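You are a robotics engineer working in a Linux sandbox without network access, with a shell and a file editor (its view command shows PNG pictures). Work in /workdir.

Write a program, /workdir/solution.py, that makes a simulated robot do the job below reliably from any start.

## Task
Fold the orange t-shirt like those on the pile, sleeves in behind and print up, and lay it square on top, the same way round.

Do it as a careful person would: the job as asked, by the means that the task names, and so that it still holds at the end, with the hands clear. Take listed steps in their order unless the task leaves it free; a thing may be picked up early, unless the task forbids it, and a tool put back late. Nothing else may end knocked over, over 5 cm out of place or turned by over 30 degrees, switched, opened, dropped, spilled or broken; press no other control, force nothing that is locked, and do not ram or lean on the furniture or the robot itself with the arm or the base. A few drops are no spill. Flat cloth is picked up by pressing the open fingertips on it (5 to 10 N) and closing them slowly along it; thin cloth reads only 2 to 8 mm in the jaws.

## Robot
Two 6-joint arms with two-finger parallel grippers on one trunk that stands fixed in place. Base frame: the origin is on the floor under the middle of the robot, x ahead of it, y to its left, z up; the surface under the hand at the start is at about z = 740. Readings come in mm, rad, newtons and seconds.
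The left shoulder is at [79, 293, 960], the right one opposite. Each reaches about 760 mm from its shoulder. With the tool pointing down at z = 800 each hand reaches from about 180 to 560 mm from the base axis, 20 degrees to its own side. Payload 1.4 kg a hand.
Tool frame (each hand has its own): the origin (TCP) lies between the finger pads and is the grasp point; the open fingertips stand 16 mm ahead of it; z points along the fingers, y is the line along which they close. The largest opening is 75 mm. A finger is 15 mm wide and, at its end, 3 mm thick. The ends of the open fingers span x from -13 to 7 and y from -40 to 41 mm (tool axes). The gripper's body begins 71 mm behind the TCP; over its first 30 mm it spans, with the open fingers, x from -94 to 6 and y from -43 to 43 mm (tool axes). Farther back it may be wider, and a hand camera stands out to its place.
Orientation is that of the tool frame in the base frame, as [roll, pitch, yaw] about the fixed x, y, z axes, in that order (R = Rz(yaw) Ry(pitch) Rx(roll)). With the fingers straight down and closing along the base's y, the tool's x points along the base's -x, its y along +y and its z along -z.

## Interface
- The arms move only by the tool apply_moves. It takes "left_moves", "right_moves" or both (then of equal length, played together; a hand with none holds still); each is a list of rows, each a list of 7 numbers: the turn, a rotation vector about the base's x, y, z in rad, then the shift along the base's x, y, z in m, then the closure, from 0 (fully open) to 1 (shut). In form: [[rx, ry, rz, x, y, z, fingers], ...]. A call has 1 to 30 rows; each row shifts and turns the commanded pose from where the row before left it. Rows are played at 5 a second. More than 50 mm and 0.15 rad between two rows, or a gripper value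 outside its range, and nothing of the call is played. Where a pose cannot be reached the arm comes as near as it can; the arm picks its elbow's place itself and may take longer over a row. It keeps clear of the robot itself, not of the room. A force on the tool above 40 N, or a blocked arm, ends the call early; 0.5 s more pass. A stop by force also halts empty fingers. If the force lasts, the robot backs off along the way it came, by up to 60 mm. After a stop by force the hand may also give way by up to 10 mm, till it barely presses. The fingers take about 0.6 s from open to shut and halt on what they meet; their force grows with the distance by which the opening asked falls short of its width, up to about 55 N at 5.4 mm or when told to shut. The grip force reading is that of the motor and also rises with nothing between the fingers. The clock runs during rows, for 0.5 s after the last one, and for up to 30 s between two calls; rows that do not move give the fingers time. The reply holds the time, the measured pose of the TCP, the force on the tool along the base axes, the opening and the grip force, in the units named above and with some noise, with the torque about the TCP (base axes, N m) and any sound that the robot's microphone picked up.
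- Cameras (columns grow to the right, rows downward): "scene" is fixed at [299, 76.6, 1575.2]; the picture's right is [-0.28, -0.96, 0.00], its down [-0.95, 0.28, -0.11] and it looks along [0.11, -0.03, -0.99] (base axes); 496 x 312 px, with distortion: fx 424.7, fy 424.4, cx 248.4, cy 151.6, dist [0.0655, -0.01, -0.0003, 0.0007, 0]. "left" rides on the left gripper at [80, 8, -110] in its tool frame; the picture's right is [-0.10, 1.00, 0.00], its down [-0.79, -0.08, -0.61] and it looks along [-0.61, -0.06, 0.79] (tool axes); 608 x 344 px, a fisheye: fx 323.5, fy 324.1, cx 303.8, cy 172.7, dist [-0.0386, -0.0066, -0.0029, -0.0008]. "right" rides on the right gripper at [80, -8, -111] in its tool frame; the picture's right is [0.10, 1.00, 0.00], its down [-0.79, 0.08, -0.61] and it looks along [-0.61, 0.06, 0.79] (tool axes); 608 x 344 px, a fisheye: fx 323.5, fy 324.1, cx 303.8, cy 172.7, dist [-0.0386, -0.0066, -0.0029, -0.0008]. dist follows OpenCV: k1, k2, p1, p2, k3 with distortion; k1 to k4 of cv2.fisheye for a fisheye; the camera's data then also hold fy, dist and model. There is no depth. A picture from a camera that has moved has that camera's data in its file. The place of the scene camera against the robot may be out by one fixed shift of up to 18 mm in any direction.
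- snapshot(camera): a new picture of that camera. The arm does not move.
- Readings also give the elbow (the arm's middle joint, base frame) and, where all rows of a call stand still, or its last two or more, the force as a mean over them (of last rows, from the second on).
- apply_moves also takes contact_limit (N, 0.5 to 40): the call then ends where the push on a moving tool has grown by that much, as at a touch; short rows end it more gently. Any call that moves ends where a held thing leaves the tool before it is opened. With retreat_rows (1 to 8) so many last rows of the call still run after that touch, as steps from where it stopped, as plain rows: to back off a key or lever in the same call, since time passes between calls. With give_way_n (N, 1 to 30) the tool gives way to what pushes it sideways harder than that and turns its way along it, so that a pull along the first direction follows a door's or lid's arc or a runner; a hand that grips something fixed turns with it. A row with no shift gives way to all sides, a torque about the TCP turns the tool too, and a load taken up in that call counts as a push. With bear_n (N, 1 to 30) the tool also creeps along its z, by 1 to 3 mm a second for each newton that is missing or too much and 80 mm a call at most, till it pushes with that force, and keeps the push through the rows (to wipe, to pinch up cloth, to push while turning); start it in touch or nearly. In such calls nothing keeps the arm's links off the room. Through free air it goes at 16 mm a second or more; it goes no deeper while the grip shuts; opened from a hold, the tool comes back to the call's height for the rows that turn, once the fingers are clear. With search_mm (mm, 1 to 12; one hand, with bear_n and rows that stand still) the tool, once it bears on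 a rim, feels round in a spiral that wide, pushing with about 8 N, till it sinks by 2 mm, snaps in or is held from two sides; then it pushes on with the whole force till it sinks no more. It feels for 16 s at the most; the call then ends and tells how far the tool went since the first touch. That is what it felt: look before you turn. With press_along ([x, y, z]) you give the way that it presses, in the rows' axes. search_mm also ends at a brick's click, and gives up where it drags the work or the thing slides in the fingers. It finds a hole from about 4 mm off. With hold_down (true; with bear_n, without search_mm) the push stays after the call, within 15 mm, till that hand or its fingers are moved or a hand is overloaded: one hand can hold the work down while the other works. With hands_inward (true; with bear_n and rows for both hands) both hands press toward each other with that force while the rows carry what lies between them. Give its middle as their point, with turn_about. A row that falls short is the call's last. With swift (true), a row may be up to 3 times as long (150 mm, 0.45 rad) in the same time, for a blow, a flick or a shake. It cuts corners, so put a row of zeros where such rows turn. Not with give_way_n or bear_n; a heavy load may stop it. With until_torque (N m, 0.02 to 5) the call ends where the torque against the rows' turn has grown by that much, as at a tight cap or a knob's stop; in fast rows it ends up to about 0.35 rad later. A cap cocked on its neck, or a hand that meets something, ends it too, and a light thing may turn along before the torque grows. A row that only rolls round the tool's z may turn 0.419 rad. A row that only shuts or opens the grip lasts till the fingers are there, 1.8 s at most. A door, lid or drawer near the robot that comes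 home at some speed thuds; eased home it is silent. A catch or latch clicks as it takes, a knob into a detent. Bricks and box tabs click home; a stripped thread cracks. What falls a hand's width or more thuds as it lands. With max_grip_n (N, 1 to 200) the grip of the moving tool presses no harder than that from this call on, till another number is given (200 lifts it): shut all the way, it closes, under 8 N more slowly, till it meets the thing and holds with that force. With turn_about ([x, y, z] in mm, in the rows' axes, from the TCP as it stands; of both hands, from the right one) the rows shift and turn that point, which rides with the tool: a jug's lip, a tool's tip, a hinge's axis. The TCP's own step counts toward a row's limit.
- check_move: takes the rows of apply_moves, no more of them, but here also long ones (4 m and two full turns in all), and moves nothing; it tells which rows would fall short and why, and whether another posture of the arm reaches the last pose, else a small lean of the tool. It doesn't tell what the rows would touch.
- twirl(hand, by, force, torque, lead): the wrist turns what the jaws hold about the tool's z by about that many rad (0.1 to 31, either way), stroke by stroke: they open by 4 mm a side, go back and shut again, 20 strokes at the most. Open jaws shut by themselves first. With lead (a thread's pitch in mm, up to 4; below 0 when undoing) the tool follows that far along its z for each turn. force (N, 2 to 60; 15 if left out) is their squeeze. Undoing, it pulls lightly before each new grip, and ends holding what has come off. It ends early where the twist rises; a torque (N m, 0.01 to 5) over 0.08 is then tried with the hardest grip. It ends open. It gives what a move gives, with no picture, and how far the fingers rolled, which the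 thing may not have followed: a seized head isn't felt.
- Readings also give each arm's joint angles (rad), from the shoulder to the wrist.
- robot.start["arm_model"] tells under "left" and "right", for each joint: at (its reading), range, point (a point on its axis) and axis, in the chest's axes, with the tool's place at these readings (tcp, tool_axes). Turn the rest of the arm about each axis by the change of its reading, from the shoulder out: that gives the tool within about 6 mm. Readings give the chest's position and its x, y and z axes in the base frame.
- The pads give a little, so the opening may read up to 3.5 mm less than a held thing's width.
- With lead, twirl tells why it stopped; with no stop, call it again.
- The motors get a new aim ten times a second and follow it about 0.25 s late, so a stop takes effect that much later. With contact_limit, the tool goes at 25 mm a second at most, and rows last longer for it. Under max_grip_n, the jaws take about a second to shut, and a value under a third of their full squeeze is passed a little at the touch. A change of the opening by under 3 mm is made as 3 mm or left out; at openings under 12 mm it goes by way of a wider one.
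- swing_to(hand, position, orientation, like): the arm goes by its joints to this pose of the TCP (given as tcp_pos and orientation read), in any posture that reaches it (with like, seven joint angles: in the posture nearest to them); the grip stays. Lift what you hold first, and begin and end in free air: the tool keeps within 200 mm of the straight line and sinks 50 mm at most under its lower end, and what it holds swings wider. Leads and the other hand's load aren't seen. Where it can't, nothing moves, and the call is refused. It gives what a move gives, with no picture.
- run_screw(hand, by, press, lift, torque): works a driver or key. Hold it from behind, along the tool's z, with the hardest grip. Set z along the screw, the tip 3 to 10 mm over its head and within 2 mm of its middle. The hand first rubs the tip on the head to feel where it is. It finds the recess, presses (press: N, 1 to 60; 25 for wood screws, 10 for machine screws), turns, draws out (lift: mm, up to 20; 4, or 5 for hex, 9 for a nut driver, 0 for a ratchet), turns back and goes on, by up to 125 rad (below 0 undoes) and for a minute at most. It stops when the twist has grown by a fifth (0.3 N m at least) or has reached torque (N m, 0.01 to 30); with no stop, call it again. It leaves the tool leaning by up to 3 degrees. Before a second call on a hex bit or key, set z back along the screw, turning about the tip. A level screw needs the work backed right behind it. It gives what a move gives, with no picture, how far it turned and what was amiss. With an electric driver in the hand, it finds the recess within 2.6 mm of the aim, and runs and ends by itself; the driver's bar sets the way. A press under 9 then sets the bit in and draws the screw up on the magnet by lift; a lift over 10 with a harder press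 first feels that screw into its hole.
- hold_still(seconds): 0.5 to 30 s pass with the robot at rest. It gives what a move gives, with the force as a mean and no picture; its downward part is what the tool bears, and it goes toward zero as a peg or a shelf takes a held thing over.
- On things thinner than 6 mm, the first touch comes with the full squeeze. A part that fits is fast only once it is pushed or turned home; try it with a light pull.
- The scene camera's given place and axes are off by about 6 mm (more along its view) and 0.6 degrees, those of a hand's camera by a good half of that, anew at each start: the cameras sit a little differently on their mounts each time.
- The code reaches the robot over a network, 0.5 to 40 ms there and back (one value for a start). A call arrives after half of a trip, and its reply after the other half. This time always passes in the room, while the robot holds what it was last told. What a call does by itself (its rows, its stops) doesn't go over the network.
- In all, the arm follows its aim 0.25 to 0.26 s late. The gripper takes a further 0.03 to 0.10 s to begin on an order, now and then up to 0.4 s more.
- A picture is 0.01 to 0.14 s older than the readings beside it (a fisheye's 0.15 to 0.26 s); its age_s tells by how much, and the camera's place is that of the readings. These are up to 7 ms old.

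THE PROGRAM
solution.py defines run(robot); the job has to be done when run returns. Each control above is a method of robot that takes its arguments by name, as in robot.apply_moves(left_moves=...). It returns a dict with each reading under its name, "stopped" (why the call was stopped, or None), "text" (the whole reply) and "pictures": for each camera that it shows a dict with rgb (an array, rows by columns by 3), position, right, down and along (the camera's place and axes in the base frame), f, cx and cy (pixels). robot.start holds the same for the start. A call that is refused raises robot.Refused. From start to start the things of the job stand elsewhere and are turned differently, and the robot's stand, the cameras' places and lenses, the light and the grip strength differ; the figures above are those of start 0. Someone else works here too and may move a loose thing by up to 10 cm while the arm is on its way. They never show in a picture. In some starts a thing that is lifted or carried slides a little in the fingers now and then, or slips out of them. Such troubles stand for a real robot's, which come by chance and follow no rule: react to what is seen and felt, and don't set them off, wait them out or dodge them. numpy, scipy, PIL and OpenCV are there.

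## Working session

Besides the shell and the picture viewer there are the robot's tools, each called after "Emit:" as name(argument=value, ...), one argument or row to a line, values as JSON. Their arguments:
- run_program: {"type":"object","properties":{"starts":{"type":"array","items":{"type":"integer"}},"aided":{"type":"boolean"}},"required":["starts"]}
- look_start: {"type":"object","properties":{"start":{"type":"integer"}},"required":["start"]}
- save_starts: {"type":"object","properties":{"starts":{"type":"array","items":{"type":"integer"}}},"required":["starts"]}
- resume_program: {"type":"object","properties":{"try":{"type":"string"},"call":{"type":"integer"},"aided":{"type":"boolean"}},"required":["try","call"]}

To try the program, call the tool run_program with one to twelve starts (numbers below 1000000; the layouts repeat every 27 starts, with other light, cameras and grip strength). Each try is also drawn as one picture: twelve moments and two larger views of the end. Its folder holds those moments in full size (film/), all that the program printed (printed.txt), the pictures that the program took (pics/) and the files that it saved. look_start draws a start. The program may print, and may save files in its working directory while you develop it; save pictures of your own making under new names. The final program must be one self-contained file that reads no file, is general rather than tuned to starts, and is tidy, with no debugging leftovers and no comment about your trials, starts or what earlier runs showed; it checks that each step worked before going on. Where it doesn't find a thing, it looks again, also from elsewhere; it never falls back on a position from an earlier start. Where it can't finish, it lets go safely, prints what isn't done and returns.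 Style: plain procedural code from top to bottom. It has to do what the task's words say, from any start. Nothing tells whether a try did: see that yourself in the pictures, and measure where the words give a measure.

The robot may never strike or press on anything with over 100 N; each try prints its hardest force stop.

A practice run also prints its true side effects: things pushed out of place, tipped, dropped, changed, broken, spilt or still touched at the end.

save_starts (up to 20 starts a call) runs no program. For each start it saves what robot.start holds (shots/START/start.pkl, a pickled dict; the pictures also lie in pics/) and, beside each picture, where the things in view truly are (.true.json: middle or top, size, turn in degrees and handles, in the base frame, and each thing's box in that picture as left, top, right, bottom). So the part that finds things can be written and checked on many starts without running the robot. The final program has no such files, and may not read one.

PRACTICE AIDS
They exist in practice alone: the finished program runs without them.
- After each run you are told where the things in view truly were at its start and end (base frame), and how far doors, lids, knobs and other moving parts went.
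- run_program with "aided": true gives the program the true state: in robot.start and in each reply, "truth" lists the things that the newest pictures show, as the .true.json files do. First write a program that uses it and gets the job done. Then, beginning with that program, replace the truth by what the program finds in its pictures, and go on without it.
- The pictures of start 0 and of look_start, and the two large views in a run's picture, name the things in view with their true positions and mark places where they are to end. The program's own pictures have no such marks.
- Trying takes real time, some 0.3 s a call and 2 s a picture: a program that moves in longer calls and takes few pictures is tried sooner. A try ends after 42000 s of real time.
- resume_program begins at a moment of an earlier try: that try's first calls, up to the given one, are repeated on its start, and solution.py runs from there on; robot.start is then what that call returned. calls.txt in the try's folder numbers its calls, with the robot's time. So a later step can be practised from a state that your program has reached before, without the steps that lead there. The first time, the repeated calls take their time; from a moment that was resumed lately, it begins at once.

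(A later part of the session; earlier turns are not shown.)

```bash
cd /workdir/dev; cat grasp.py
```

```text
# ---------------------------------------------------------------- handling cloth

def pressing(force):
    return dict(bear_n=force, press_along=[0, 0, -1])


def holds(hand):
    return state['opening'][hand] < 1 and state['reading'][hand + '_opening'] > .8


def sighted(hand, point, edges, levels):
    """A point moved onto the cloth's edges, given by their outward bearings, as the hand's camera now sees them."""
    view = look(hand)
    for edge in edges * 2:
        log('   offset', hand, edge_offset([view], point, edge, levels))  #DEV
        point = point + heading(edge) * (edge_offset([view], point, edge, levels) or 0)
    return point


def scoop(grasps, levels, inset, scene, opening=45.):
    """Take cloth by an edge or a corner, given as hand: (point, the edges' outward bearings, tool axes).

    The inner finger pins the cloth while the outer one slides in from the bare table and stands the edge up.
    Gives the points on the edge as they were last seen, and where the fingertips closed."""
    points = {hand: point for hand, (point, _, _) in grasps.items()}
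    hands, outward, tools = list(grasps), {}, {}
    for hand, (point, edges, axes) in grasps.items():
        outward[hand] = heading(bearing(axes[:, 1])) * np.sign(axes[:, 1] @ heading(np.mean(edges)))
        along_edge = np.cross(UP, outward[hand])
        along_edge *= np.sign(along_edge @ (point - arm_base(hand)))
        for tip in (point - outward[hand] * inset, point + outward[hand] * (opening / 2 - inset) + UP * 20):
            axes = reaching(hand, tip, axes, bearing(along_edge))[1]
        tools[hand] = axes

    def above(height):
        return {hand: (points[hand] + outward[hand] * (opening / 2 - inset) + UP * height, tools[hand], opening)
                for hand in hands}

    thickness = (levels[1] - levels[0]) / 2
    go({hand: (*reaching(hand, tip, axes), opening) for hand, (tip, axes, _) in above(85 + thickness).items()}, step=44)
    for repeat in range(3):
        go(above(50 + thickness))
        go(above(34 + thickness))
        if not repeat:
            check_unmoved(scene)
        points.update({hand: sighted(hand, points[hand], grasps[hand][1], levels) for hand in hands})
        go(above(12))
        go({hand: (None, None, None) for hand in hands}, rows=5, **pressing(6))
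        go({hand: (pose(hand)[0] - outward[hand] * (opening / 2 - 1), None, 0) for hand in hands}, rows=5, **pressing(6))
        for hand in hands: log('   held', hand, round((points[hand] - pose(hand)[0]) @ outward[hand]), state['reading'][hand + '_opening'])  #DEV
        hands = [hand for hand in hands if not holds(hand)]
        if not hands:
            tips = {hand: pose(hand)[0] for hand in grasps}
            go({hand: (tip + UP * 26, None, 0) for hand, tip in tips.items()})
            return points, tips
        go({hand: (pose(hand)[0] + UP * 40, None, 20) for hand in hands})
        inset += 4
    raise Trouble('the cloth could not be picked up')


def creep(shifts):
    """Push fingertips along the table, given as hand: shift, in steps too short for friction to jam them."""
    starts, ordered = {hand: pose(hand)[0] for hand in shifts}, dict.fromkeys(shifts, 0)
    for _ in range(11):
        goals = {}
        for hand, shift in shifts.items():
            length = np.linalg.norm(shift)
            gone = (pose(hand)[0] - starts[hand]) @ shift / length
            lag = 0 if state['reading']['stopped'] else ordered[hand] - gone
            if lag > 11 or gone < length - 5:
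                step = 4 - lag if lag > 11 else min(14, length - gone)
                ordered[hand] = gone + lag + step
                goals[hand] = pose(hand)[0] + step * shift / length, None, None
            log('   creep', hand, round(gone), round(lag), state['reading'][hand + '_ft_force'])  #DEV
        if not goals:
            return
        go(goals, step=5, rows=3, **pressing(2))


def lying(hand, tip, toward):
    """Tool axes with one finger under the other, pointing toward a bearing as low as the wrist allows."""
    for tilt in range(LEAN, 50, -1):
        axes = within_roll(hand, tip, tool(toward - 90 * SIDE[hand], tilt, toward))
        if in_reach(hand, tip, axes):
            break
    return axes


def clasp(grasps, away, depth, scene, opening=38.):
    """Take all layers of the packet at both near corners, given as hand: (corner, its edges' bearings, tool axes).

    The tools lie low, and their lower fingers slide in along the table like spatulas.
    Gives the corners as they were last seen, and where the fingertips closed."""
    corners = {hand: corner for hand, (corner, _, _) in grasps.items()}
    lower = {hand: -opening / 2 * axes[:, 1] * np.sign(axes[2, 1]) for hand, (_, _, axes) in grasps.items()}
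    closing = {hand: lower[hand] * [1, 1, 0] + CLOSE * heading(away) for hand in grasps}

    def above(height):
        return {hand: (corners[hand] - 18 * heading(away) - ASIDE * heading(edges[1]) + UP * height - lower[hand],
                       axes, opening) for hand, (_, edges, axes) in grasps.items()}

    for height in 100, 64, 48:
        go(above(height), step=44)
    check_unmoved(scene)
    corners.update({hand: sighted(hand, corner, edges, PACKET) for hand, (corner, edges, _) in grasps.items()})
    go(above(16), step=12)
    shifts = dict.fromkeys(SIDE, (18 + depth) * heading(away))
    for repeat in range(3):
        go({hand: (None, None, None) for hand in shifts}, rows=5, **pressing(TOUCH))
        shot(*SIDE)  #DEV
        creep(shifts)
        shot(*SIDE)  #DEV
        go({hand: (pose(hand)[0] + closing[hand], None, 0) for hand in shifts}, rows=5, **pressing(6))
        if any(state['reading'][hand + '_opening'] > 14 for hand in shifts):
            go({hand: (None, None, 0) for hand in shifts}, rows=4)
        shot(*SIDE)  #DEV
        for hand in SIDE: log('   held', hand, within(np.r_[corners[hand][:2], away], pose(hand)[0]).round(), state['reading'][hand + '_opening'])  #DEV
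        shifts = {hand: 14 * heading(away - 50 * side) for hand, side in SIDE.items()
                  if state['reading'][hand + '_opening'] < ALL_LAYERS}
        if not shifts or repeat == 2:
            break
        go({hand: (pose(hand)[0] - closing[hand] / 2 + UP * 12, None, opening) for hand in shifts}, rows=5)
    if not all(map(holds, SIDE)):
        raise Trouble('the cloth could not be picked up')
    return corners, {hand: pose(hand)[0] for hand in SIDE}


def arc(start, end, top, count=12):
    """Points from start to end that climb to the height top and come down gently, so that cloth lies out flat."""
    shares = np.linspace(0, 1, count + 1)[1:]
    span = np.linalg.norm((end - start)[:2])
    points = start + shares[:, None] * (end - start)
    points[:, 2] = np.minimum(top, np.minimum(start[2] + span * shares, end[2] + .6 * span * (1 - shares)))
    return points


def carry(ways, toward=None, opening=0, rows=1):
    """Take each hand through its list of (tip, axes), leaned as its reach demands; shut fingers must keep their hold."""
    move({hand: [(*reaching(hand, tip, axes, toward), opening) for tip, axes in way] for hand, way in ways.items()},
         step=44, rows=rows)
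    if not opening and not all(map(holds, ways)):
        raise Trouble('the cloth slipped out of the fingers')


def lay_down(ways, onward, sweep, toward=None):
    """Carry cloth to the end of its way and open the fingers as they slide on, which strokes the held edge flat."""
    for part in (slice(-2), slice(-2, None)):
        carry({hand: way[part] for hand, way in ways.items()}, toward)
    if len(ways) > 1: shot(*ways); log(truth()); log('TOP',truth('folded orange t-shirt'))  #DEV
    for steps in ([14 * onward, sweep * onward], [(sweep - 5) * onward + 75 * UP]):
        carry({hand: [(way[-1][0] + step, way[-1][1]) for step in steps] for hand, way in ways.items()}, toward, 28, 2)


def put_back(starts, onward):
    """After a slip, lay what the hands still hold back to where they took it, given as hand: (tip, axes)."""
    ways = {hand: [(point, axes) for point in arc(pose(hand)[0], tip, tip[2] + 90)]
            for hand, (tip, axes) in starts.items() if holds(hand)}
    if ways:
        lay_down(ways, onward, 20)


def slide(hand, start, end, spin):
    """Press the open fingertips on something flat at one point and slide it to another, turning it on the way."""
    first, last = (point - arm_base(hand) for point in (start, end))
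    farther = np.linalg.norm(last) - np.linalg.norm(first)
    roll = (bearing(last) - bearing(first) - spin) * np.clip(.5 + farther / 200, .1, .9)    # least where the arm is long
    yaw = bearing(first) + np.clip(roll, -103, 103)

    def bearing_down(point, share):
        facing = yaw + share * spin
        return reaching(hand, point, tool(facing), facing if heading(facing) @ (point - arm_base(hand)) > 0 else None)

    for height in 70, 6:
        go({hand: (*bearing_down(start + UP * height, 0), 75)}, step=44)
    go({hand: (None, None, None)}, rows=6, **pressing(4))
    shift, lag = (end - start) * [1, 1, 0], np.zeros(3)
    start = pose(hand)[0]
    for shares in np.array_split(np.linspace(0, 1, 10)[1:], [4, 8]):
        level = start * [1, 1, 0] + UP * pose(hand)[0][2]
        way = [(*bearing_down(level + share * shift, share), None) for share in shares]
        move({hand: way}, step=15, **pressing(4))
        lag += (way[-1][0] - pose(hand)[0]) * [1, 1, 0]
    go({hand: (pose(hand)[0] - lag + UP * 12, None, None)}, rows=2)
    tip, axes = pose(hand)
    move({hand: [(*reaching(hand, tip + UP * 50, axes), None),
                 (*reaching(hand, tip + UP * 110 - 50 * heading(bearing(last)), axes), None)]})


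def shove(hand, frames, side):
    """Push the pile by one of its sides through a list of frames, with both open fingertips low on its bottom shirt.

    Goes as far as the wrist can follow, and gives the frame reached."""
    travel = np.linalg.norm(np.diff(frames[:, :2], axis=0), axis=1).sum()
    bend = np.radians(frames[-1, 2] - frames[0, 2]) / max(travel, 150)
    along = LENGTH / 2 - 5 - side * np.clip(9000 * bend, -25, 25)
    ways = []
    for face, tilt, height in (180, 6, 8), (0, 40, 12):
        way = []
        for frame in frames:
            toward = frame[2] - 90 * side
            tip, axes = place(frame, along, side * (WIDTH / 2 + 7), TABLE + height), tool(toward + face, tilt, toward)
            if not np.allclose(within_roll(hand, tip, axes), axes):
                break
            way.append(reaching(hand, tip, axes))
        ways.append(way)
    way = max(ways, key=len)
    if len(way) < 2:
        raise Trouble('the side of the pile is out of reach')
    first, last = (side * heading(frame[2] + 90) for frame in (frames[0], frames[len(way) - 1]))
    for height in 120, 30, 5:
        go({hand: (*reaching(hand, way[0][0] + 32 * first + UP * height, way[0][1]), 75)}, step=44)
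    goal, level = way[0][0][2], pose(hand)[0][2]
    for part in [[0], *np.array_split(np.arange(1, len(way)), 1 + len(way) // 4), [-1]]:
        move({hand: [(np.r_[way[k][0][:2], level], way[k][1], 75) for k in part]}, step=15)
        tip = pose(hand)[0]
        if (tip - way[part[-1]][0]) @ first > 12:       # held back by the table: go higher
            level = goal = max(goal, tip[2] + 5)
        else:                                           # rise by half only, lest the fingers ride up the pile
            level = min(goal, (goal + tip[2]) / 2)
    shot('left', hand)  #DEV
    for height in 6, 120:
        go({hand: (*reaching(hand, way[-1][0] + 28 * last + UP * height, way[-1][1]), 75)})
    return frames[len(way) - 1]
```

```bash
cd /workdir/dev; cat main.py
```

```text
# ---------------------------------------------------------------- finding the shirt and the pile

DEPTH, LEAN, ASIDE, CLOSE, HELD, DROP, ALL_LAYERS, RISE, TOUCH, MID = 42, 60, 12, 14, 174, 28, 3.5, .3, 6, 38


def survey():
    """Find the open shirt and, from its outline in several views, the errors of the arms and cameras."""
    state['error'] = {name: np.zeros(len(spread)) for name, spread in SPREAD.items()}
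    views = [look(hand) for hand in SIDE]
    park()
    views.append(look('scene'))
    shirt = match_outline(views, SHIRT, np.array([260., 0, 0]), FLAT, reach=400, spin=180)
    shirt = fit_outline(views[-1:], SHIRT, shirt, FLAT, ['scene'], (30, 15, 8))[0]
    log('coarse', shirt)  #DEV
    for along, across, z, yaw in (60, 210, 900, 15), (230, 180, 890, -80), (300, 280, 815, 0), (50, 190, 815, 75):
        goals = {}
        for hand, side in SIDE.items():
            tip = place(shirt, along, side * across, z)
            tip[0] = max(tip[0], 290)
            goals[hand] = (*reaching(hand, tip, tool(free_yaw(hand, tip, shirt[2] + side * yaw, 100))), 75)
        go(goals, step=44)
        rest()
        views += [look(hand) for hand in SIDE]
    state['shirt'], share = fit_outline(views, SHIRT, shirt, FLAT, list(SPREAD), (60, 30, 15, 8))
    log('survey', state['shirt'], share, state['error'])  #DEV
    park()
    if share < .8:
        raise Trouble('the views of the shirt do not agree')


def find_pile():
    """Find the pile's top shirt; its frame has the origin in the middle of the fold edge."""
    stations = [place(state['pile'], 100, 0, PILE_TOP)] if 'pile' in state else []
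    stations += [np.array([x, y * side, PILE_TOP]) for x, y in ((400, 430), (300, 380), (300, 560), (540, 450))
                 for side in (-1, 1)]
    extra = 20 * state.get('laid', 0)
    for station in stations:
        hand = HAND[np.sign(station[1])]
        pile, fits = find_print(look_at(hand, station, 0), station + UP * extra, 240), []
        while pile is not None and len(fits) < 3:
            middle = place(pile, 100, 0, PILE_TOP + extra)
            view = look_at(hand, middle, pile[2])
            pile = find_print(view, middle)
            if pile is not None:
                pile, share = fit_outline([view], FOLDED, pile, PILE + [0, extra])
                log('pile', pile, share)  #DEV
                fits.append((share, pile))
                if share > .9 or extra:
                    break
        park([hand])
        share, pile = max(fits, key=lambda fit: fit[0], default=(0, None))
        if share > .5 - extra / 60:
            state['pile'] = pile
            return
    raise Trouble('the pile was not found')


# ---------------------------------------------------------------- folding

def sticking_out(view, shirt, side):
    """The (along, across) of the edge points on one side of the shirt that lie well beyond its fold line."""
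    points = seen_edges([view], shirt, STRIP)[0] * [1, side]
    limit = np.interp(points[:, 0], [-20, 0, 220, 247, 341, 453, 473], [0, 185, 185, 225, 280, 100, 0])
    return points[(points[:, 1] > SIDE_FOLD + 35) & (points[:, 1] < limit)]


def fold_side(side):
    """Turn one side of the shirt, with its sleeve, in over the back."""
    hand, done = HAND[side], state['folded']
    scene = look('scene')
    outline = np.clip(SHIRT, [0, -WIDTH / 2 if -1 in done else -np.inf], [np.inf, WIDTH / 2 if 1 in done else np.inf])
    shirt = match_outline([scene], outline, state['shirt'], FLAT)
    shirt = state['shirt'] = fit_outline([scene], SHIRT, shirt, FLAT)[0]
    log('refit', shirt)  #DEV
    along, across = state.get(('flap', side), (324, 248))
    inward = shirt[2] - 90 * side
    grasp = place(shirt, along, side * across), [inward + 180], tool(shirt[2], 5, inward)
    start = scoop({hand: grasp}, FLAT, 20, scene)[1][hand]
    along, across = within(shirt, start)
    end = place(shirt, along, 2 * side * SIDE_FOLD - across, start[2] + 24 + 5 * len(done))
    way = [(tip, tool(shirt[2])) for tip in arc(start + UP * 24, end, start[2] + 65)]
    try:
        lay_down({hand: way}, heading(inward), 45, shirt[2])
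    except Trouble as trouble:
        print('While folding a side:', trouble)
        let_go()
    park([hand])
    scene = look('scene')
    plan_picture('step%d' % (len(done) + 1), [scene]); log(truth())  #DEV
    points = sticking_out(scene, shirt, side)
    if len(points) > 10:
        along = np.clip(points[points[:, 1].argmax(), 0], 30, 324)
        state['flap', side] = along, points[np.argsort(abs(points[:, 0] - along))[:6], 1].max()
        raise Trouble('a side of the shirt still sticks out')
    done.append(side)


def find_corner(views, guess, forward, side, levels):
    """A near corner of cloth that stretches away along the bearing forward, and its two edges' outward bearings."""
    corner, edges = guess, [forward + 180 * side, forward + 90 * side]
    for edge, other in edges, edges[::-1]:
        corner = corner + heading(edge) * (edge_offset(views, corner - 28 * heading(other), edge, levels) or 0)
    return corner, edges


def turning(path, first, last):
    """The points of a path, each with tool axes that turn evenly from first to last."""
    spin = Rotation.from_matrix(last @ first.T).as_rotvec()
    return [(tip, cv2.Rodrigues(spin * (k + 1) / len(path))[0] @ first) for k, tip in enumerate(path)]


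def fold_half():
    """Take the hem by both corners, draw the shirt within reach and lay the hem up to the collar."""
    views = look_over(state['shirt'], 220)
    plan_picture('strip', views)  #DEV
    strip, length, width = measure(views, state['shirt'], 440, WIDTH, STRIP)
    state['shirt'] = strip
    keep('sides', frame=strip)  #DEV
    if length < 380:
        raise Trouble('the shirt does not lie flat')
    grasps = {}
    for hand, side in SIDE.items():
        corner, edges = find_corner(views, place(strip, 0, side * width / 2), strip[2], side, STRIP)
        yaw = free_yaw(hand, corner, strip[2] + 45 * side)
        grasps[hand] = corner, edges, lean(tool(yaw, 6, yaw - 90 * side), 24, yaw + 180)
    corners, tips = scoop(grasps, STRIP, 28, views[-1])

    forward = heading(strip[2])
    hem = within(strip, list(corners.values()))[:, 0].mean()
    (left_along, left_across), (right_along, right_across) = within(strip, [tips['left'], tips['right']])
    pull = max(0, (min(tip[0] for tip in tips.values()) - 235) / forward[0])
    drawn = max(0, pull - 14)       # the cloth stretches out before its far end follows
    reach = 2 * hem + HEM_FOLD - (left_along + right_along) / 2 - drawn
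    log('hem', hem, left_along, left_across, right_along, right_across, 'pull', pull)  #DEV
    starts, ways = {}, {}
    for hand, side in SIDE.items():
        start, axes = starts[hand] = tips[hand] - pull * forward + UP * 14, pose(hand)[1]
        end = place(strip, reach, side * (left_across - right_across) / 2, tips[hand][2] + 34)
        last = tool(free_yaw(hand, end, strip[2] + 80 * side), 22, strip[2] - 90 * side)
        ways[hand] = turning(arc(start, end, tips[hand][2] + 130, 14), axes, last)
    carry({hand: [start] for hand, start in starts.items()})
    state['shirt'] = np.r_[place(strip, hem - pull, 0)[:2], strip[2]]
    try:
        lay_down(ways, forward, 38)
    except Trouble:
        put_back(starts, -forward)
        raise
    park()
    state['shirt'] = np.r_[place(state['shirt'], 215, 0)[:2], strip[2]]


# ---------------------------------------------------------------- laying the shirt on the pile

def find_packet():
    """Measure the folded shirt. Gives its length, its width and the views of it."""
    views = look_over(state['shirt'], LENGTH / 2)
    plan_picture('packet' if abs(wrapped(state['shirt'][2])) < 45 else 'turned' if abs(wrapped(state['shirt'][2])) > 150 else 'halfway', views, corner=place(state['shirt'], 115, 0)[:2] - 200, shape=(400, 400), z=752); log(truth())  #DEV
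    packet, length, width = measure(views, state['shirt'], LENGTH, WIDTH, PACKET)
    keep('half' if abs(wrapped(packet[2])) < 45 else 'turned' if abs(wrapped(packet[2])) > 150 else 'halfway', frame=packet, pile=state['pile'], home=state.get('home'), length=length, width=width)  #DEV
    if abs(length - LENGTH) > 2 * TOLERANCE or abs(width - WIDTH) > 2 * TOLERANCE:
        raise Trouble('the folded shirt is not the right size')
    state['shirt'] = packet
    return length, width, views


def turn_round():
    """Turn the packet till its fold edge is the far one, and slide it away from the pile's side of the table."""
    side = -int(np.sign(state['pile'][1]))
    for _ in range(6):
        length = find_packet()[0]
        packet = state['shirt']
        middle = place(packet, length / 2, 0, PACKET[1])
        spot, spin = np.array([606., 238. * side, PACKET[1]]), wrapped(180 + 9 * side - packet[2])
        log('TURN', (spot - middle).round(), round(spin))  #DEV
        if np.linalg.norm(spot - middle) < 28 and abs(spin) < 12:
            return
        if abs(spin) > 105:     # more than one roll of the wrist: the first half ends near the arm, where it turns freely
            spot[:2], spin = (470, 170 * side), spin / 2
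        slide(HAND[side], middle, spot, 1.1 * spin)
        state['shirt'] = np.r_[(spot - length / 2 * heading(packet[2] + spin))[:2], packet[2] + spin]
    raise Trouble('the folded shirt could not be turned round')


def push_pile(goal, tolerance):
    """Push the pile sideways along a gentle curve till its middle and yaw are those of the goal."""
    hand = HAND[np.sign(state['home'][1])]
    for _ in range(4):
        pile = state['pile']
        (along, across), yaw = within(goal, place(pile, LENGTH / 2, 0)), wrapped(pile[2] - goal[2])
        log('PILE error', round(along), round(across), round(yaw, 1))  #DEV
        if abs(across) < tolerance:
            return
        arc_end = along + across * np.tan(np.radians(yaw) / 2)
        leeway = across ** 2 / 2000
        start, end = np.array([along, across]), np.array([arc_end - np.clip(arc_end, -leeway, leeway), 0])
        third = np.sign(across) * np.linalg.norm(end - start) / 3
        curve = BPoly(np.array([[start], [start - third * heading(yaw + 90)[:2]], [end + [0, third]], [end]]), [0, 1])
        frames = []
        for share in np.linspace(0, 1, 3 + int(abs(third) / 8)):
            yaw = goal[2] + wrapped(bearing(third * curve(share, 1)) + 90)
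            frames.append(np.r_[(place(goal, *curve(share)) - LENGTH / 2 * heading(yaw))[:2], yaw])
        try:
            state['pile'] = shove(hand, np.array(frames), np.sign(across))
        except Trouble as trouble:
            print('While pushing the pile:', trouble)
            log('TROUBLE', trouble)  #DEV
            let_go()
        find_pile()
    raise Trouble('the pile does not slide as it should')


def fetch_pile():
    """Push the pile in along an arc till it lies beside the packet, where both hands reach over it."""
    if 'home' not in state:
        find_pile()
        state['home'] = np.r_[place(state['pile'], LENGTH / 2, 0)[:2], state['pile'][2]]
    home, side, goals = state['home'], np.sign(state['home'][1]), []
    clear = max(-5, 25 + side * place(state['shirt'], LENGTH + 125, -side * (WIDTH / 2 + 63))[1])    # room for a gripper
    for yaw in -side * np.arange(-31, 36, 2):
        y = side * (LENGTH / 2 * abs(heading(yaw)[1]) + WIDTH / 2 * heading(yaw)[0] + clear)
        x = home[0] - (y - home[1]) * np.tan(np.radians(yaw + home[2]) / 2)
        sharpness = np.radians(abs(yaw - home[2])) / max(abs(y - home[1]), 50)
        goals.append((max(2 * (405 - x), x - 405) + 2e4 * sharpness + .5 * side * yaw, x, y, yaw))
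    log('fetch', clear, home, np.array(min(goals)))  #DEV
    push_pile(np.array(min(goals)[1:]), 25)


def lay_on_pile():
    """Lift the packet by both corners of its open end till it hangs, and lay it out on the pile with the print up."""
    length, width, views = find_packet()
    packet, pile = state['shirt'], state['pile']
    away = wrapped(packet[2] + 180)
    grasps = {}
    for hand, side in SIDE.items():
        corner, edges = find_corner(views, place(packet, length - 12, -side * width / 2), away, side, PACKET)
        grasps[hand] = corner, edges, lying(hand, corner + UP * 10, away - 28 * side)
    corners, tips = clasp(grasps, away, DEPTH, views[-1])

    apart, taken = (width + WIDTH) / 2 - 46, within(packet, list(tips.values()))[:, 0].mean()
    offset = np.clip(sum(tips[hand] - corners[hand] for hand in SIDE) @ heading(away + 90) / 2, -6, 6)
    starts, ways = {}, {}
    for hand, side in SIDE.items():
        held = HELD - .7 * ((tips[hand] - corners[hand]) @ heading(away) - 60)      # from the pinch to the fold edge
        hanging = PILE_TOP + held + 44
        log('pinch', hand, within(packet, tips[hand]).round(), round(apart), round(offset), round(held))  #DEV
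        starts[hand], across = (tips[hand] + UP * 14, pose(hand)[1]), offset + side * apart / 2
        stations = [tips[hand], place(packet, taken + 60, -across, hanging), place(pile, -42, across, hanging)]
        tools = [pose(hand)[1]] + [tool(yaw - 90 * side, 26, yaw - 90 * side) for yaw in (away, pile[2])]
        ways[hand] = [step for k in range(2)
                      for step in turning(np.linspace(*stations[k:k + 2], 13)[1:], *tools[k:k + 2])]
        ways[hand] += [(place(pile, held - short, across, PILE_TOP + height), tools[-1]) for short, height in
                       ((held + 42, held + 16), (held / 2 + MID, held / 2 + 25), (35, DROP + 6), (24, DROP), (12, DROP), (0, DROP))]
    try:
        for part in slice(4), slice(4, 12), slice(12, 24):
            carry({hand: way[part] for hand, way in ways.items()})
    except Trouble:
        put_back(starts, -heading(away))
        raise
    rest()
    shot('left', 'right', 'scene'); log(truth()); log('TOP', truth('folded orange t-shirt'))  #DEV
    keep('hang', frame=packet, pile=pile, home=state['home'], ways=ways)  #DEV
    lay_down({hand: way[24:] for hand, way in ways.items()}, heading(pile[2]) + RISE * UP, 45)
    state['laid'] = True
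    park()
    final(pile, 'laid')  #DEV


def return_pile():
    """Push the pile back to where it stood."""
    push_pile(state['home'], 25)
    final(state['pile'])  #DEV


def check_pile():
    """Make sure that the shirt on top shows its print in the middle and keeps to the pile's edges."""
    pile = state['pile']
    middle = place(pile, 100, 0, PILE_TOP + 20)
    view = look_at(HAND[np.sign(pile[1])], middle, pile[2])
    park()
    top = find_print(view, middle)
    log('CHECK print', None if top is None else (within(pile, place(top, FLOWER, 0)) - [FLOWER, 0], wrapped(top[2] - pile[2])))  #DEV
    if top is None or abs(wrapped(top[2] - pile[2])) > 30:
        raise Trouble('its print does not show the right way round')
    if abs(within(pile, place(top, FLOWER, 0)) - [FLOWER, 0]).max() > TOLERANCE:
        raise Trouble('it does not lie square on the pile')


def attempt(name, step):
    """Try a step up to three times; tell whether it worked."""
    for _ in range(3):
        try:
            log('STEP', name)  #DEV
            step()
            return True
        except (Trouble, state['robot'].Refused) as trouble:
            print(f'Trouble in {name}: {trouble}')
            log('TROUBLE', trouble)  #DEV
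            let_go()
    return False


def run(robot):
    state.update(robot=robot, reading=robot.start, folded=[], tints={camera: [] for camera in SPREAD},
                 opening={hand: robot.start[hand + '_opening'] for hand in SIDE})
    variants(robot)  #DEV
    steps = [('finding the shirt', survey), ('finding the pile', find_pile),
             ('folding in the right side', lambda: fold_side(-1)), ('folding in the left side', lambda: fold_side(1)),
             ('folding the shirt in half', fold_half), ('turning the shirt round', turn_round),
             ('drawing the pile near', fetch_pile), ('laying the shirt on the pile', lay_on_pile),
             ('putting the pile back', return_pile), ('leaving the shirt square on the pile', check_pile)]
    for number, (name, step) in enumerate(steps):
        if not attempt(name, step):
            undone = [name for name, _ in steps[number:]]
            if step is not return_pile and 'putting the pile back' in undone:
                if 'home' not in state or attempt('putting the pile back', return_pile):
                    undone.remove('putting the pile back')
            print('Not done:', ', '.join(undone))
            return
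    print('The shirt lies folded on the pile.')
```

```bash
cd /workdir/dev; cat devhead.py devtail.py rhead.py mk.sh mkr.sh dry.py
```

```text
import time, pickle, os, sys
import numpy as np
np.set_printoptions(precision=1, suppress=True, linewidth=200)
CENTRES={0:(529,-1),1:(456,-15),2:(508,68),3:(475,-42),4:(440,63),5:(528,-52),6:(473,43),7:(524,19),8:(449,44),9:(486,3),10:(513,11),11:(453,130),12:(496,42),13:(438,-129)}
def log(*a):
    with open('log.txt','a') as f: print(*a,file=f)
def trace(at,part):
    r=state['reading']; state['n']+=1
    nm=[sys._getframe(k).f_code.co_name for k in (2,3,4)]; nm=[x for x in nm if x not in ('go','carry')][0]
    out=f" c{state['n']} {nm} t={r['clock']:.0f}/{time.time()-state['t0']:.0f}"
    for h in part:
        p,R=pose(h); q,Q,w=at[h]
        out+=f" |{h[0]} {np.round(p).astype(int)} e={np.round(p-q).astype(int)} re={np.degrees(Rotation.from_matrix(R@Q.T).magnitude()):.0f} tilt={np.degrees(np.arccos(min(1,-R[2,2]))):.0f} op={r[h+'_opening']}"
    log(out)
    for l in r['text'].split('\n'):
        if 'joints allow' not in l and 'so far' not in l and (':' not in l[:45] or 'reach' in l or 'stop' in l or 'sound' in l): log('   !!',l.replace('out of reach, approached as far as the arm can','OOR')[:200])
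def truth(name='orange t-shirt'):
    t=[x for x in (state.get('truth') or []) if x['name']==name]
    return max(t,key=lambda x:x['centre'][2]) if t else None
def layout(robot):
    T=[x for x in robot.start['truth'] if x['name']=='orange t-shirt'][0]
    return min(CENTRES,key=lambda k:np.hypot(*(np.array(CENTRES[k])-T['centre'][:2])))
def plan_picture(name,views,corner=(130,-380),shape=(640,760),cell=1.,z=743):
    ims=[top_view(v,corner,shape,cell,z)[::-1,::-1] for v in views]
    cv2.imwrite(name+'.png',np.hstack(ims)[...,::-1])
def keep(name,**kw):
    pickle.dump(dict(error=state['error'],opening=state['opening'],n=state['n'],**kw),open(name+'.pkl','wb'))
    log('KEEP',name,'call',state['n'])


def variants(robot):
    global MID
    st=layout(robot); MID={0:38,4:12,9:38,1:12,7:12,13:38,3:38,6:12,11:12,8:38,10:38,12:12}[st]
    state.update(n=0, t0=time.time(), shots=[]); log('LAYOUT',st,MID)
def watch(pile):
    p=np.array([420,330,930.]); b=bearing(place(pile,130,0)-p)
    go({'left':(p,tool(b+15,33,b),75)},step=44)
def final(pile,name='final'):
    v=look_at('right',place(pile,105,0,800),pile[2]); T=truth(); P=truth('folded orange t-shirt'); log(T)
    c=place(pile,115,0)[:2]; t=top_view(v,c-200,(400,400),1,800); t=cv2.warpAffine(t,cv2.getRotationMatrix2D((200,200),-pile[2],1),(400,400))
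    cv2.rectangle(t,(200-95,200-115),(200+94,200+114),(0,255,0),1); cv2.imwrite(name+'.png',t[30:370,40:360][::-1,::-1,::-1])
    seen=pile
    if P:
        tp=np.r_[place(np.r_[P['centre'][:2],P['yaw']+90],-114.5,0)[:2],P['yaw']+90]; log('PILE now in seen frame',within(pile,tp[:2]).round(),round(tp[2]-pile[2],1),P['centre'][2]); pile=tp
    if T: log('RESULT corners',within(pile,np.array(T['corners'])).round().astype(int).tolist(),'own',within(pile,np.array(T['own_corners'])).round().astype(int).tolist(),'neck',within(pile,np.array(T['neck'])).round(),'top',T['top_z'])
    look_at('right',place(seen,105,0,800),seen[2]-80,330)


def resume(robot, pkl):
    d = pickle.load(open(pkl, 'rb'))
    state.update(robot=robot, reading=robot.start, error=d['error'], opening={h: 75 for h in SIDE}, tints={c: [] for c in SPREAD}, n=d['n'], t0=time.time(), shirt=d['frame'], pile=d['pile'], shots=[])
    return d
def observe(target, p, hand='left', tilt=33):
    p = np.array(p, float); b = bearing(target - p)
    go({hand: (p, tool(b, tilt, b), 75)}, step=44)
def shot(*cams):
    for c in cams:
        v = look(c); state.setdefault('shots', []).append(cv2.resize(v['rgb'][:, 80:524], (310, 240), interpolation=cv2.INTER_AREA) if c == 'left' else cv2.resize(v['rgb'][:, 80:524], (310, 240), interpolation=cv2.INTER_AREA) if c == 'right' else cv2.resize(v['rgb'][10:250, 130:440], (310, 240)))
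    S = state['shots'] + [np.zeros((240, 310, 3), np.uint8)] * (-len(state['shots']) % 6)
    cv2.imwrite('seq.png', np.vstack([np.hstack(S[k:k + 6]) for k in range(0, len(S), 6)])[..., ::-1])
cd /workdir/dev; cat devhead.py "$@" > ../solution.py; python3 -m py_compile ../solution.py
cd /workdir/dev; sed '/^def run(robot)/,$d' main.py > main_norun.py; sh mk.sh core.py grasp.py main_norun.py devtail.py rhead.py "$@"
from fake import *
open('log.txt','w')
for st in map(int,sys.argv[1:]):
    R=Fake(st); R.Refused=KeyError; d=pickle.load(open(f'/workdir/runs/009_start{st}/survey.pkl','rb')); frame=d['frame']; S.log('=====',st); S.state.clear()
    pile=pickle.load(open(f'/workdir/runs/011_start{st}/half.pkl','rb'))['pile']
    S.layout=lambda r:st; S.match_outline=lambda v,o,g,*a,**k:frame if k.get('spin') else g
    S.fit_outline=lambda v,o,f,*a,**k:(f,1.); S.find_pile=lambda:S.state.setdefault('pile',pile)
    S.find_print=lambda v,near,*a:S.state['pile']; S.final=lambda *a:0; S.shot=lambda *a:0; S.plan_picture=lambda *a,**k:0
    S.run(R)
```

```bash
cd /workdir/dev; cat ctraj.py fake.py layq.py sheet.py cl.py clz.py lay.py; python3 ctraj.py 039 297 306 310 | head -60
```

```text
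import sys,re,glob,numpy as np
run=sys.argv[1]
for st in sys.argv[2:]:
    X=open(glob.glob(f'/workdir/runs/{run}_start{st}*')[0]+'/log.txt').read().split('STEP laying')[1].split('STEP putting')[0]
    yaw=float(re.findall(r'-?\d+\.?\d*',re.search('MEASURE.*',X)[0])[2])+180; a=np.radians(yaw); R=np.array([[np.cos(a),-np.sin(a)],[np.sin(a),np.cos(a)]])
    X=X[:X.index('held right')+40]; out=st
    for h in 'left','right':
        P=np.array([p.split() for l in X.split('\n') if re.match(r' c\d+ (clasp|creep)',l) for p in re.findall(r'\|%s \[(.*?)\]'%h[0],l)],float)
        H=np.array(re.search(r'held %s \[(.*?)\]'%h,X)[1].split(),float)
        Q=(P[:,:2]-P[-1,:2])@R+H
        out+=f'  {h[0]}: '+' '.join(f'{q[0]:.0f},{abs(q[1]):.0f}' for q in Q[3:]).ljust(62)
    print(out)
# dry run with a kinematic stand-in robot: catches code errors, prints poses
import sys,pickle,importlib.util,os,numpy as np
os.makedirs('/workdir/tmp/dry',exist_ok=True); os.chdir('/workdir/tmp/dry')
sp=importlib.util.spec_from_file_location('S','/workdir/solution.py'); S=importlib.util.module_from_spec(sp); sp.loader.exec_module(S)
from scipy.spatial.transform import Rotation as Rot
class Fake:
    def __init__(s,st):
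        s.start=pickle.load(open(f'/workdir/shots/{st}/start.pkl','rb')); s.r={k:v for k,v in s.start.items() if k!='pictures'}; s.r['text']=''; s.r['stopped']=None; s.rows=0
    def apply_moves(s,**kw):
        for h in ('left','right'):
            for row in kw.get(h+'_moves',[]):
                assert np.linalg.norm(row[:3])<=.15 and np.linalg.norm(row[3:6])<=.05,row
                s.r[h+'_tcp_pos']=np.array(s.r[h+'_tcp_pos'])+1000*np.array(row[3:6])
                s.r[h+'_orientation']=(Rot.from_rotvec(row[:3])*Rot.from_euler('xyz',s.r[h+'_orientation'])).as_euler('xyz')
                s.r[h+'_opening']=max(3,round(75*(1-row[6])))
                tip,ax=S.read_pose(h) if S.state['reading'] is s.r else (None,None)
                if tip is not None:
                    P,A=S.joints(h,tip,ax); q6=np.degrees(np.arccos(np.clip(-ax[:,0]@A[4],-1,1))); span=np.linalg.norm(P[3]-P[1])
                    if q6>116 or span>503 or tip[0]<200: S.log('   ?? limit',h,tip.round(),'q6',round(q6),'span',round(span))
            if 'bear_n' in kw and h+'_moves' in kw: s.r[h+'_tcp_pos'][2]+=745-S.read_pose(h)[0][2]
        s.r['clock']+=.2*max(len(v) for k,v in kw.items() if k.endswith('moves'))+.5
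        return s.r
    def hold_still(s,**kw): return s.r
    def snapshot(s,camera):
        p=dict(s.start['pictures'][camera]); p['rgb']=np.zeros_like(p['rgb']); return {'pictures':{camera:p}}
import sys,re,ast,glob,numpy as np
np.set_printoptions(precision=0,suppress=True,linewidth=200)
run=sys.argv[1]
for st in sys.argv[2:]:
    X=open(glob.glob(f'/workdir/runs/{run}_start{st}*')[0]+'/log.txt').read()
    if 'STEP laying' not in X: continue
    pre,post=X.split('STEP laying',1); post=post.split('STEP putting')[0]
    fits=re.findall(r'\npile \[(.*?)\] ([\d.]+)',pre.split('shove')[-1]); m=np.array(max(fits,key=lambda f:float(f[1]))[0].split(),float)
    a=np.radians(m[2]); R=np.array([[np.cos(a),-np.sin(a)],[np.sin(a),np.cos(a)]]); w=lambda p:((np.array(p)[...,:2]-m[:2])@R).round().astype(int).tolist()
    tops=[ast.literal_eval(l[4:]) for l in post.split('\n') if l.startswith('TOP')]
    T=[ast.literal_eval(l) for l in post.split('\n') if l.startswith('{')]
    s=f"{st} {re.search('LAYOUT.*',X)[0][7:]} yaw {m[2]:.0f} top "+' '.join('-' if t is None else str((np.array(w(t['centre']))-[114,0]).tolist())+('' if t['centre'][2]>760 else 'B') for t in tops)
    s+=' '+re.search(r'seen frame (\[.*?\] \S+)',post)[1]
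    h=T[1]; low=min(h['corners'],key=lambda c:c[2]); s+=f" hang low {w(low)} z{low[2]:.0f}"
    f=T[-1]; c=sorted(w(f['corners'])); s+=f" | fold {c[0][0]},{c[1][0]} far {c[2][0]},{c[3][0]} neck {w(f['neck'])} hem {[x[0] for x in w(f['own_corners'][:2])]} sides {sorted(x[1] for x in c)} top {f['top_z']:.0f}"
    print(s)
import sys,glob,os
from PIL import Image, ImageDraw
# sheet.py run height 'name[:x0,y0,x1,y1];...' starts...
run=sys.argv[1]; H=int(sys.argv[2]); specs=sys.argv[3].split(';'); tiles=[]
for st in sys.argv[4:]:
    D=glob.glob(f'/workdir/runs/{run}_start{st}')+glob.glob(f'/workdir/runs/{run}_start{st}_*'); row=[]
    for sp in specs:
        nm,*b=sp.split(':'); f=f'{D[0]}/{nm}.png'
        if not os.path.exists(f): continue
        i=Image.open(f).convert('RGB')
        if b: i=i.crop([int(x) for x in b[0].split(',')])
        i=i.resize((int(i.width*H/i.height),H),Image.LANCZOS); ImageDraw.Draw(i).text((3,3),f'{st} {nm}',fill=(255,255,0)); row.append(i)
    if row: tiles.append(row)
w=max(sum(i.width for i in r) for r in tiles); per=min(len(tiles),max(1,1800//w)); W=Image.new('RGB',(w*per,H*((len(tiles)+per-1)//per)))
for k,r in enumerate(tiles):
    x=w*(k%per)
    for i in r: W.paste(i,(x,H*(k//per))); x+=i.width
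W.save('/workdir/tmp/m.png')
import cv2,numpy as np,sys,re
rows=[]
for s in sys.argv[2:]:
    d=f'/workdir/runs/{sys.argv[1]}_start{s}'
    im=cv2.imread(d+'/seq.png')
    T=[im[r*240:(r+1)*240,c*310:(c+1)*310] for r in range(im.shape[0]//240) for c in range(6)]
    L=open(d+'/log.txt').read()
    n=len(re.findall(r'shove .*\n(?!.*shove)(?!.*!!)',L.split('STEP laying')[0].split('STEP drawing')[1]))
    T=T[2+2*n:]
    t=cv2.imread(d+'/turned.png')[:400,:400]; t=cv2.resize(t,(240,240))
    row=np.hstack([t,T[0],T[2],T[4],T[1],T[3],T[5]]); cv2.putText(row,s,(3,15),0,.6,(0,255,255),2); rows.append(row)
cv2.imwrite('/workdir/tmp/m.png',cv2.resize(np.vstack(rows),None,fx=.92,fy=.92,interpolation=cv2.INTER_AREA))
import cv2,numpy as np,sys
run,hand=sys.argv[1:3]; rows=[]
import re
for s in sys.argv[3:]:
    d=f'/workdir/runs/{run}_start{s}'
    im=cv2.imread(d+'/seq.png')
    T=[im[r*240:(r+1)*240,c*310:(c+1)*310] for r in range(im.shape[0]//240) for c in range(6)]
    L=open(d+'/log.txt').read()
    n=len(re.findall(r'shove .*\n(?!.*shove)(?!.*!!)',L.split('STEP laying')[0].split('STEP drawing')[1]))
    T=T[2+2*n:][(hand=='right'):6:2]; O=[]
    for t in T:
        t=np.rot90(t[20:175,80:225],1 if hand=='left' else -1)
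        t=np.clip(255*(t/np.percentile(t[...,2],85)*.8)**.6,0,255).astype(np.uint8)
        O.append(cv2.resize(t,None,fx=2.05,fy=2.05,interpolation=cv2.INTER_CUBIC))
    row=np.hstack(O); cv2.putText(row,s,(3,15),0,.6,(0,255,255),2); rows.append(row)
rows+=[rows[0]*0]*(len(rows)%2)
cv2.imwrite('/workdir/tmp/m.png',np.vstack([np.hstack(rows[k:k+2]) for k in range(0,len(rows),2)]))
import cv2,numpy as np,sys,glob,re
rows=[]
for s in sys.argv[2:]:
    d=f'/workdir/runs/{sys.argv[1]}_start{s}'
    im=cv2.imread(d+'/seq.png')
    T=[im[r*240:(r+1)*240,c*310:(c+1)*310] for r in range(im.shape[0]//240) for c in range(6)]
    T=[t for t in T if t.any()]
    L=open(d+'/log.txt').read().split('STEP putting')[-1]
    sh=len(re.findall('PILE error',L))-1
    T=T[:len(T)-2*sh][-5:]
    t=cv2.imread(d+'/laid.png'); t=cv2.resize(t,(226,240))
    row=np.hstack(T+[t]); cv2.putText(row,s,(3,15),0,.6,(0,255,255),2); rows.append(row)
cv2.imwrite('/workdir/tmp/m.png',np.vstack(rows))
297  l: -8,15 -7,15 7,19 17,19 31,20 47,21 56,20 66,17                  r: -5,23 -10,20 4,24 19,26 34,26 48,28 55,23                     
306  l: -8,19 -5,19 10,20 22,20 36,21 50,20 61,18                       r: -7,18 -7,18 6,22 20,24 35,26 48,28 55,29 62,25                
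310  l: -9,17 -9,16 7,17 24,17 38,19 50,18 49,18 49,19                  r: -9,18 -10,18 3,25 16,27 30,31 44,33 50,34 51,33 51,33         
```

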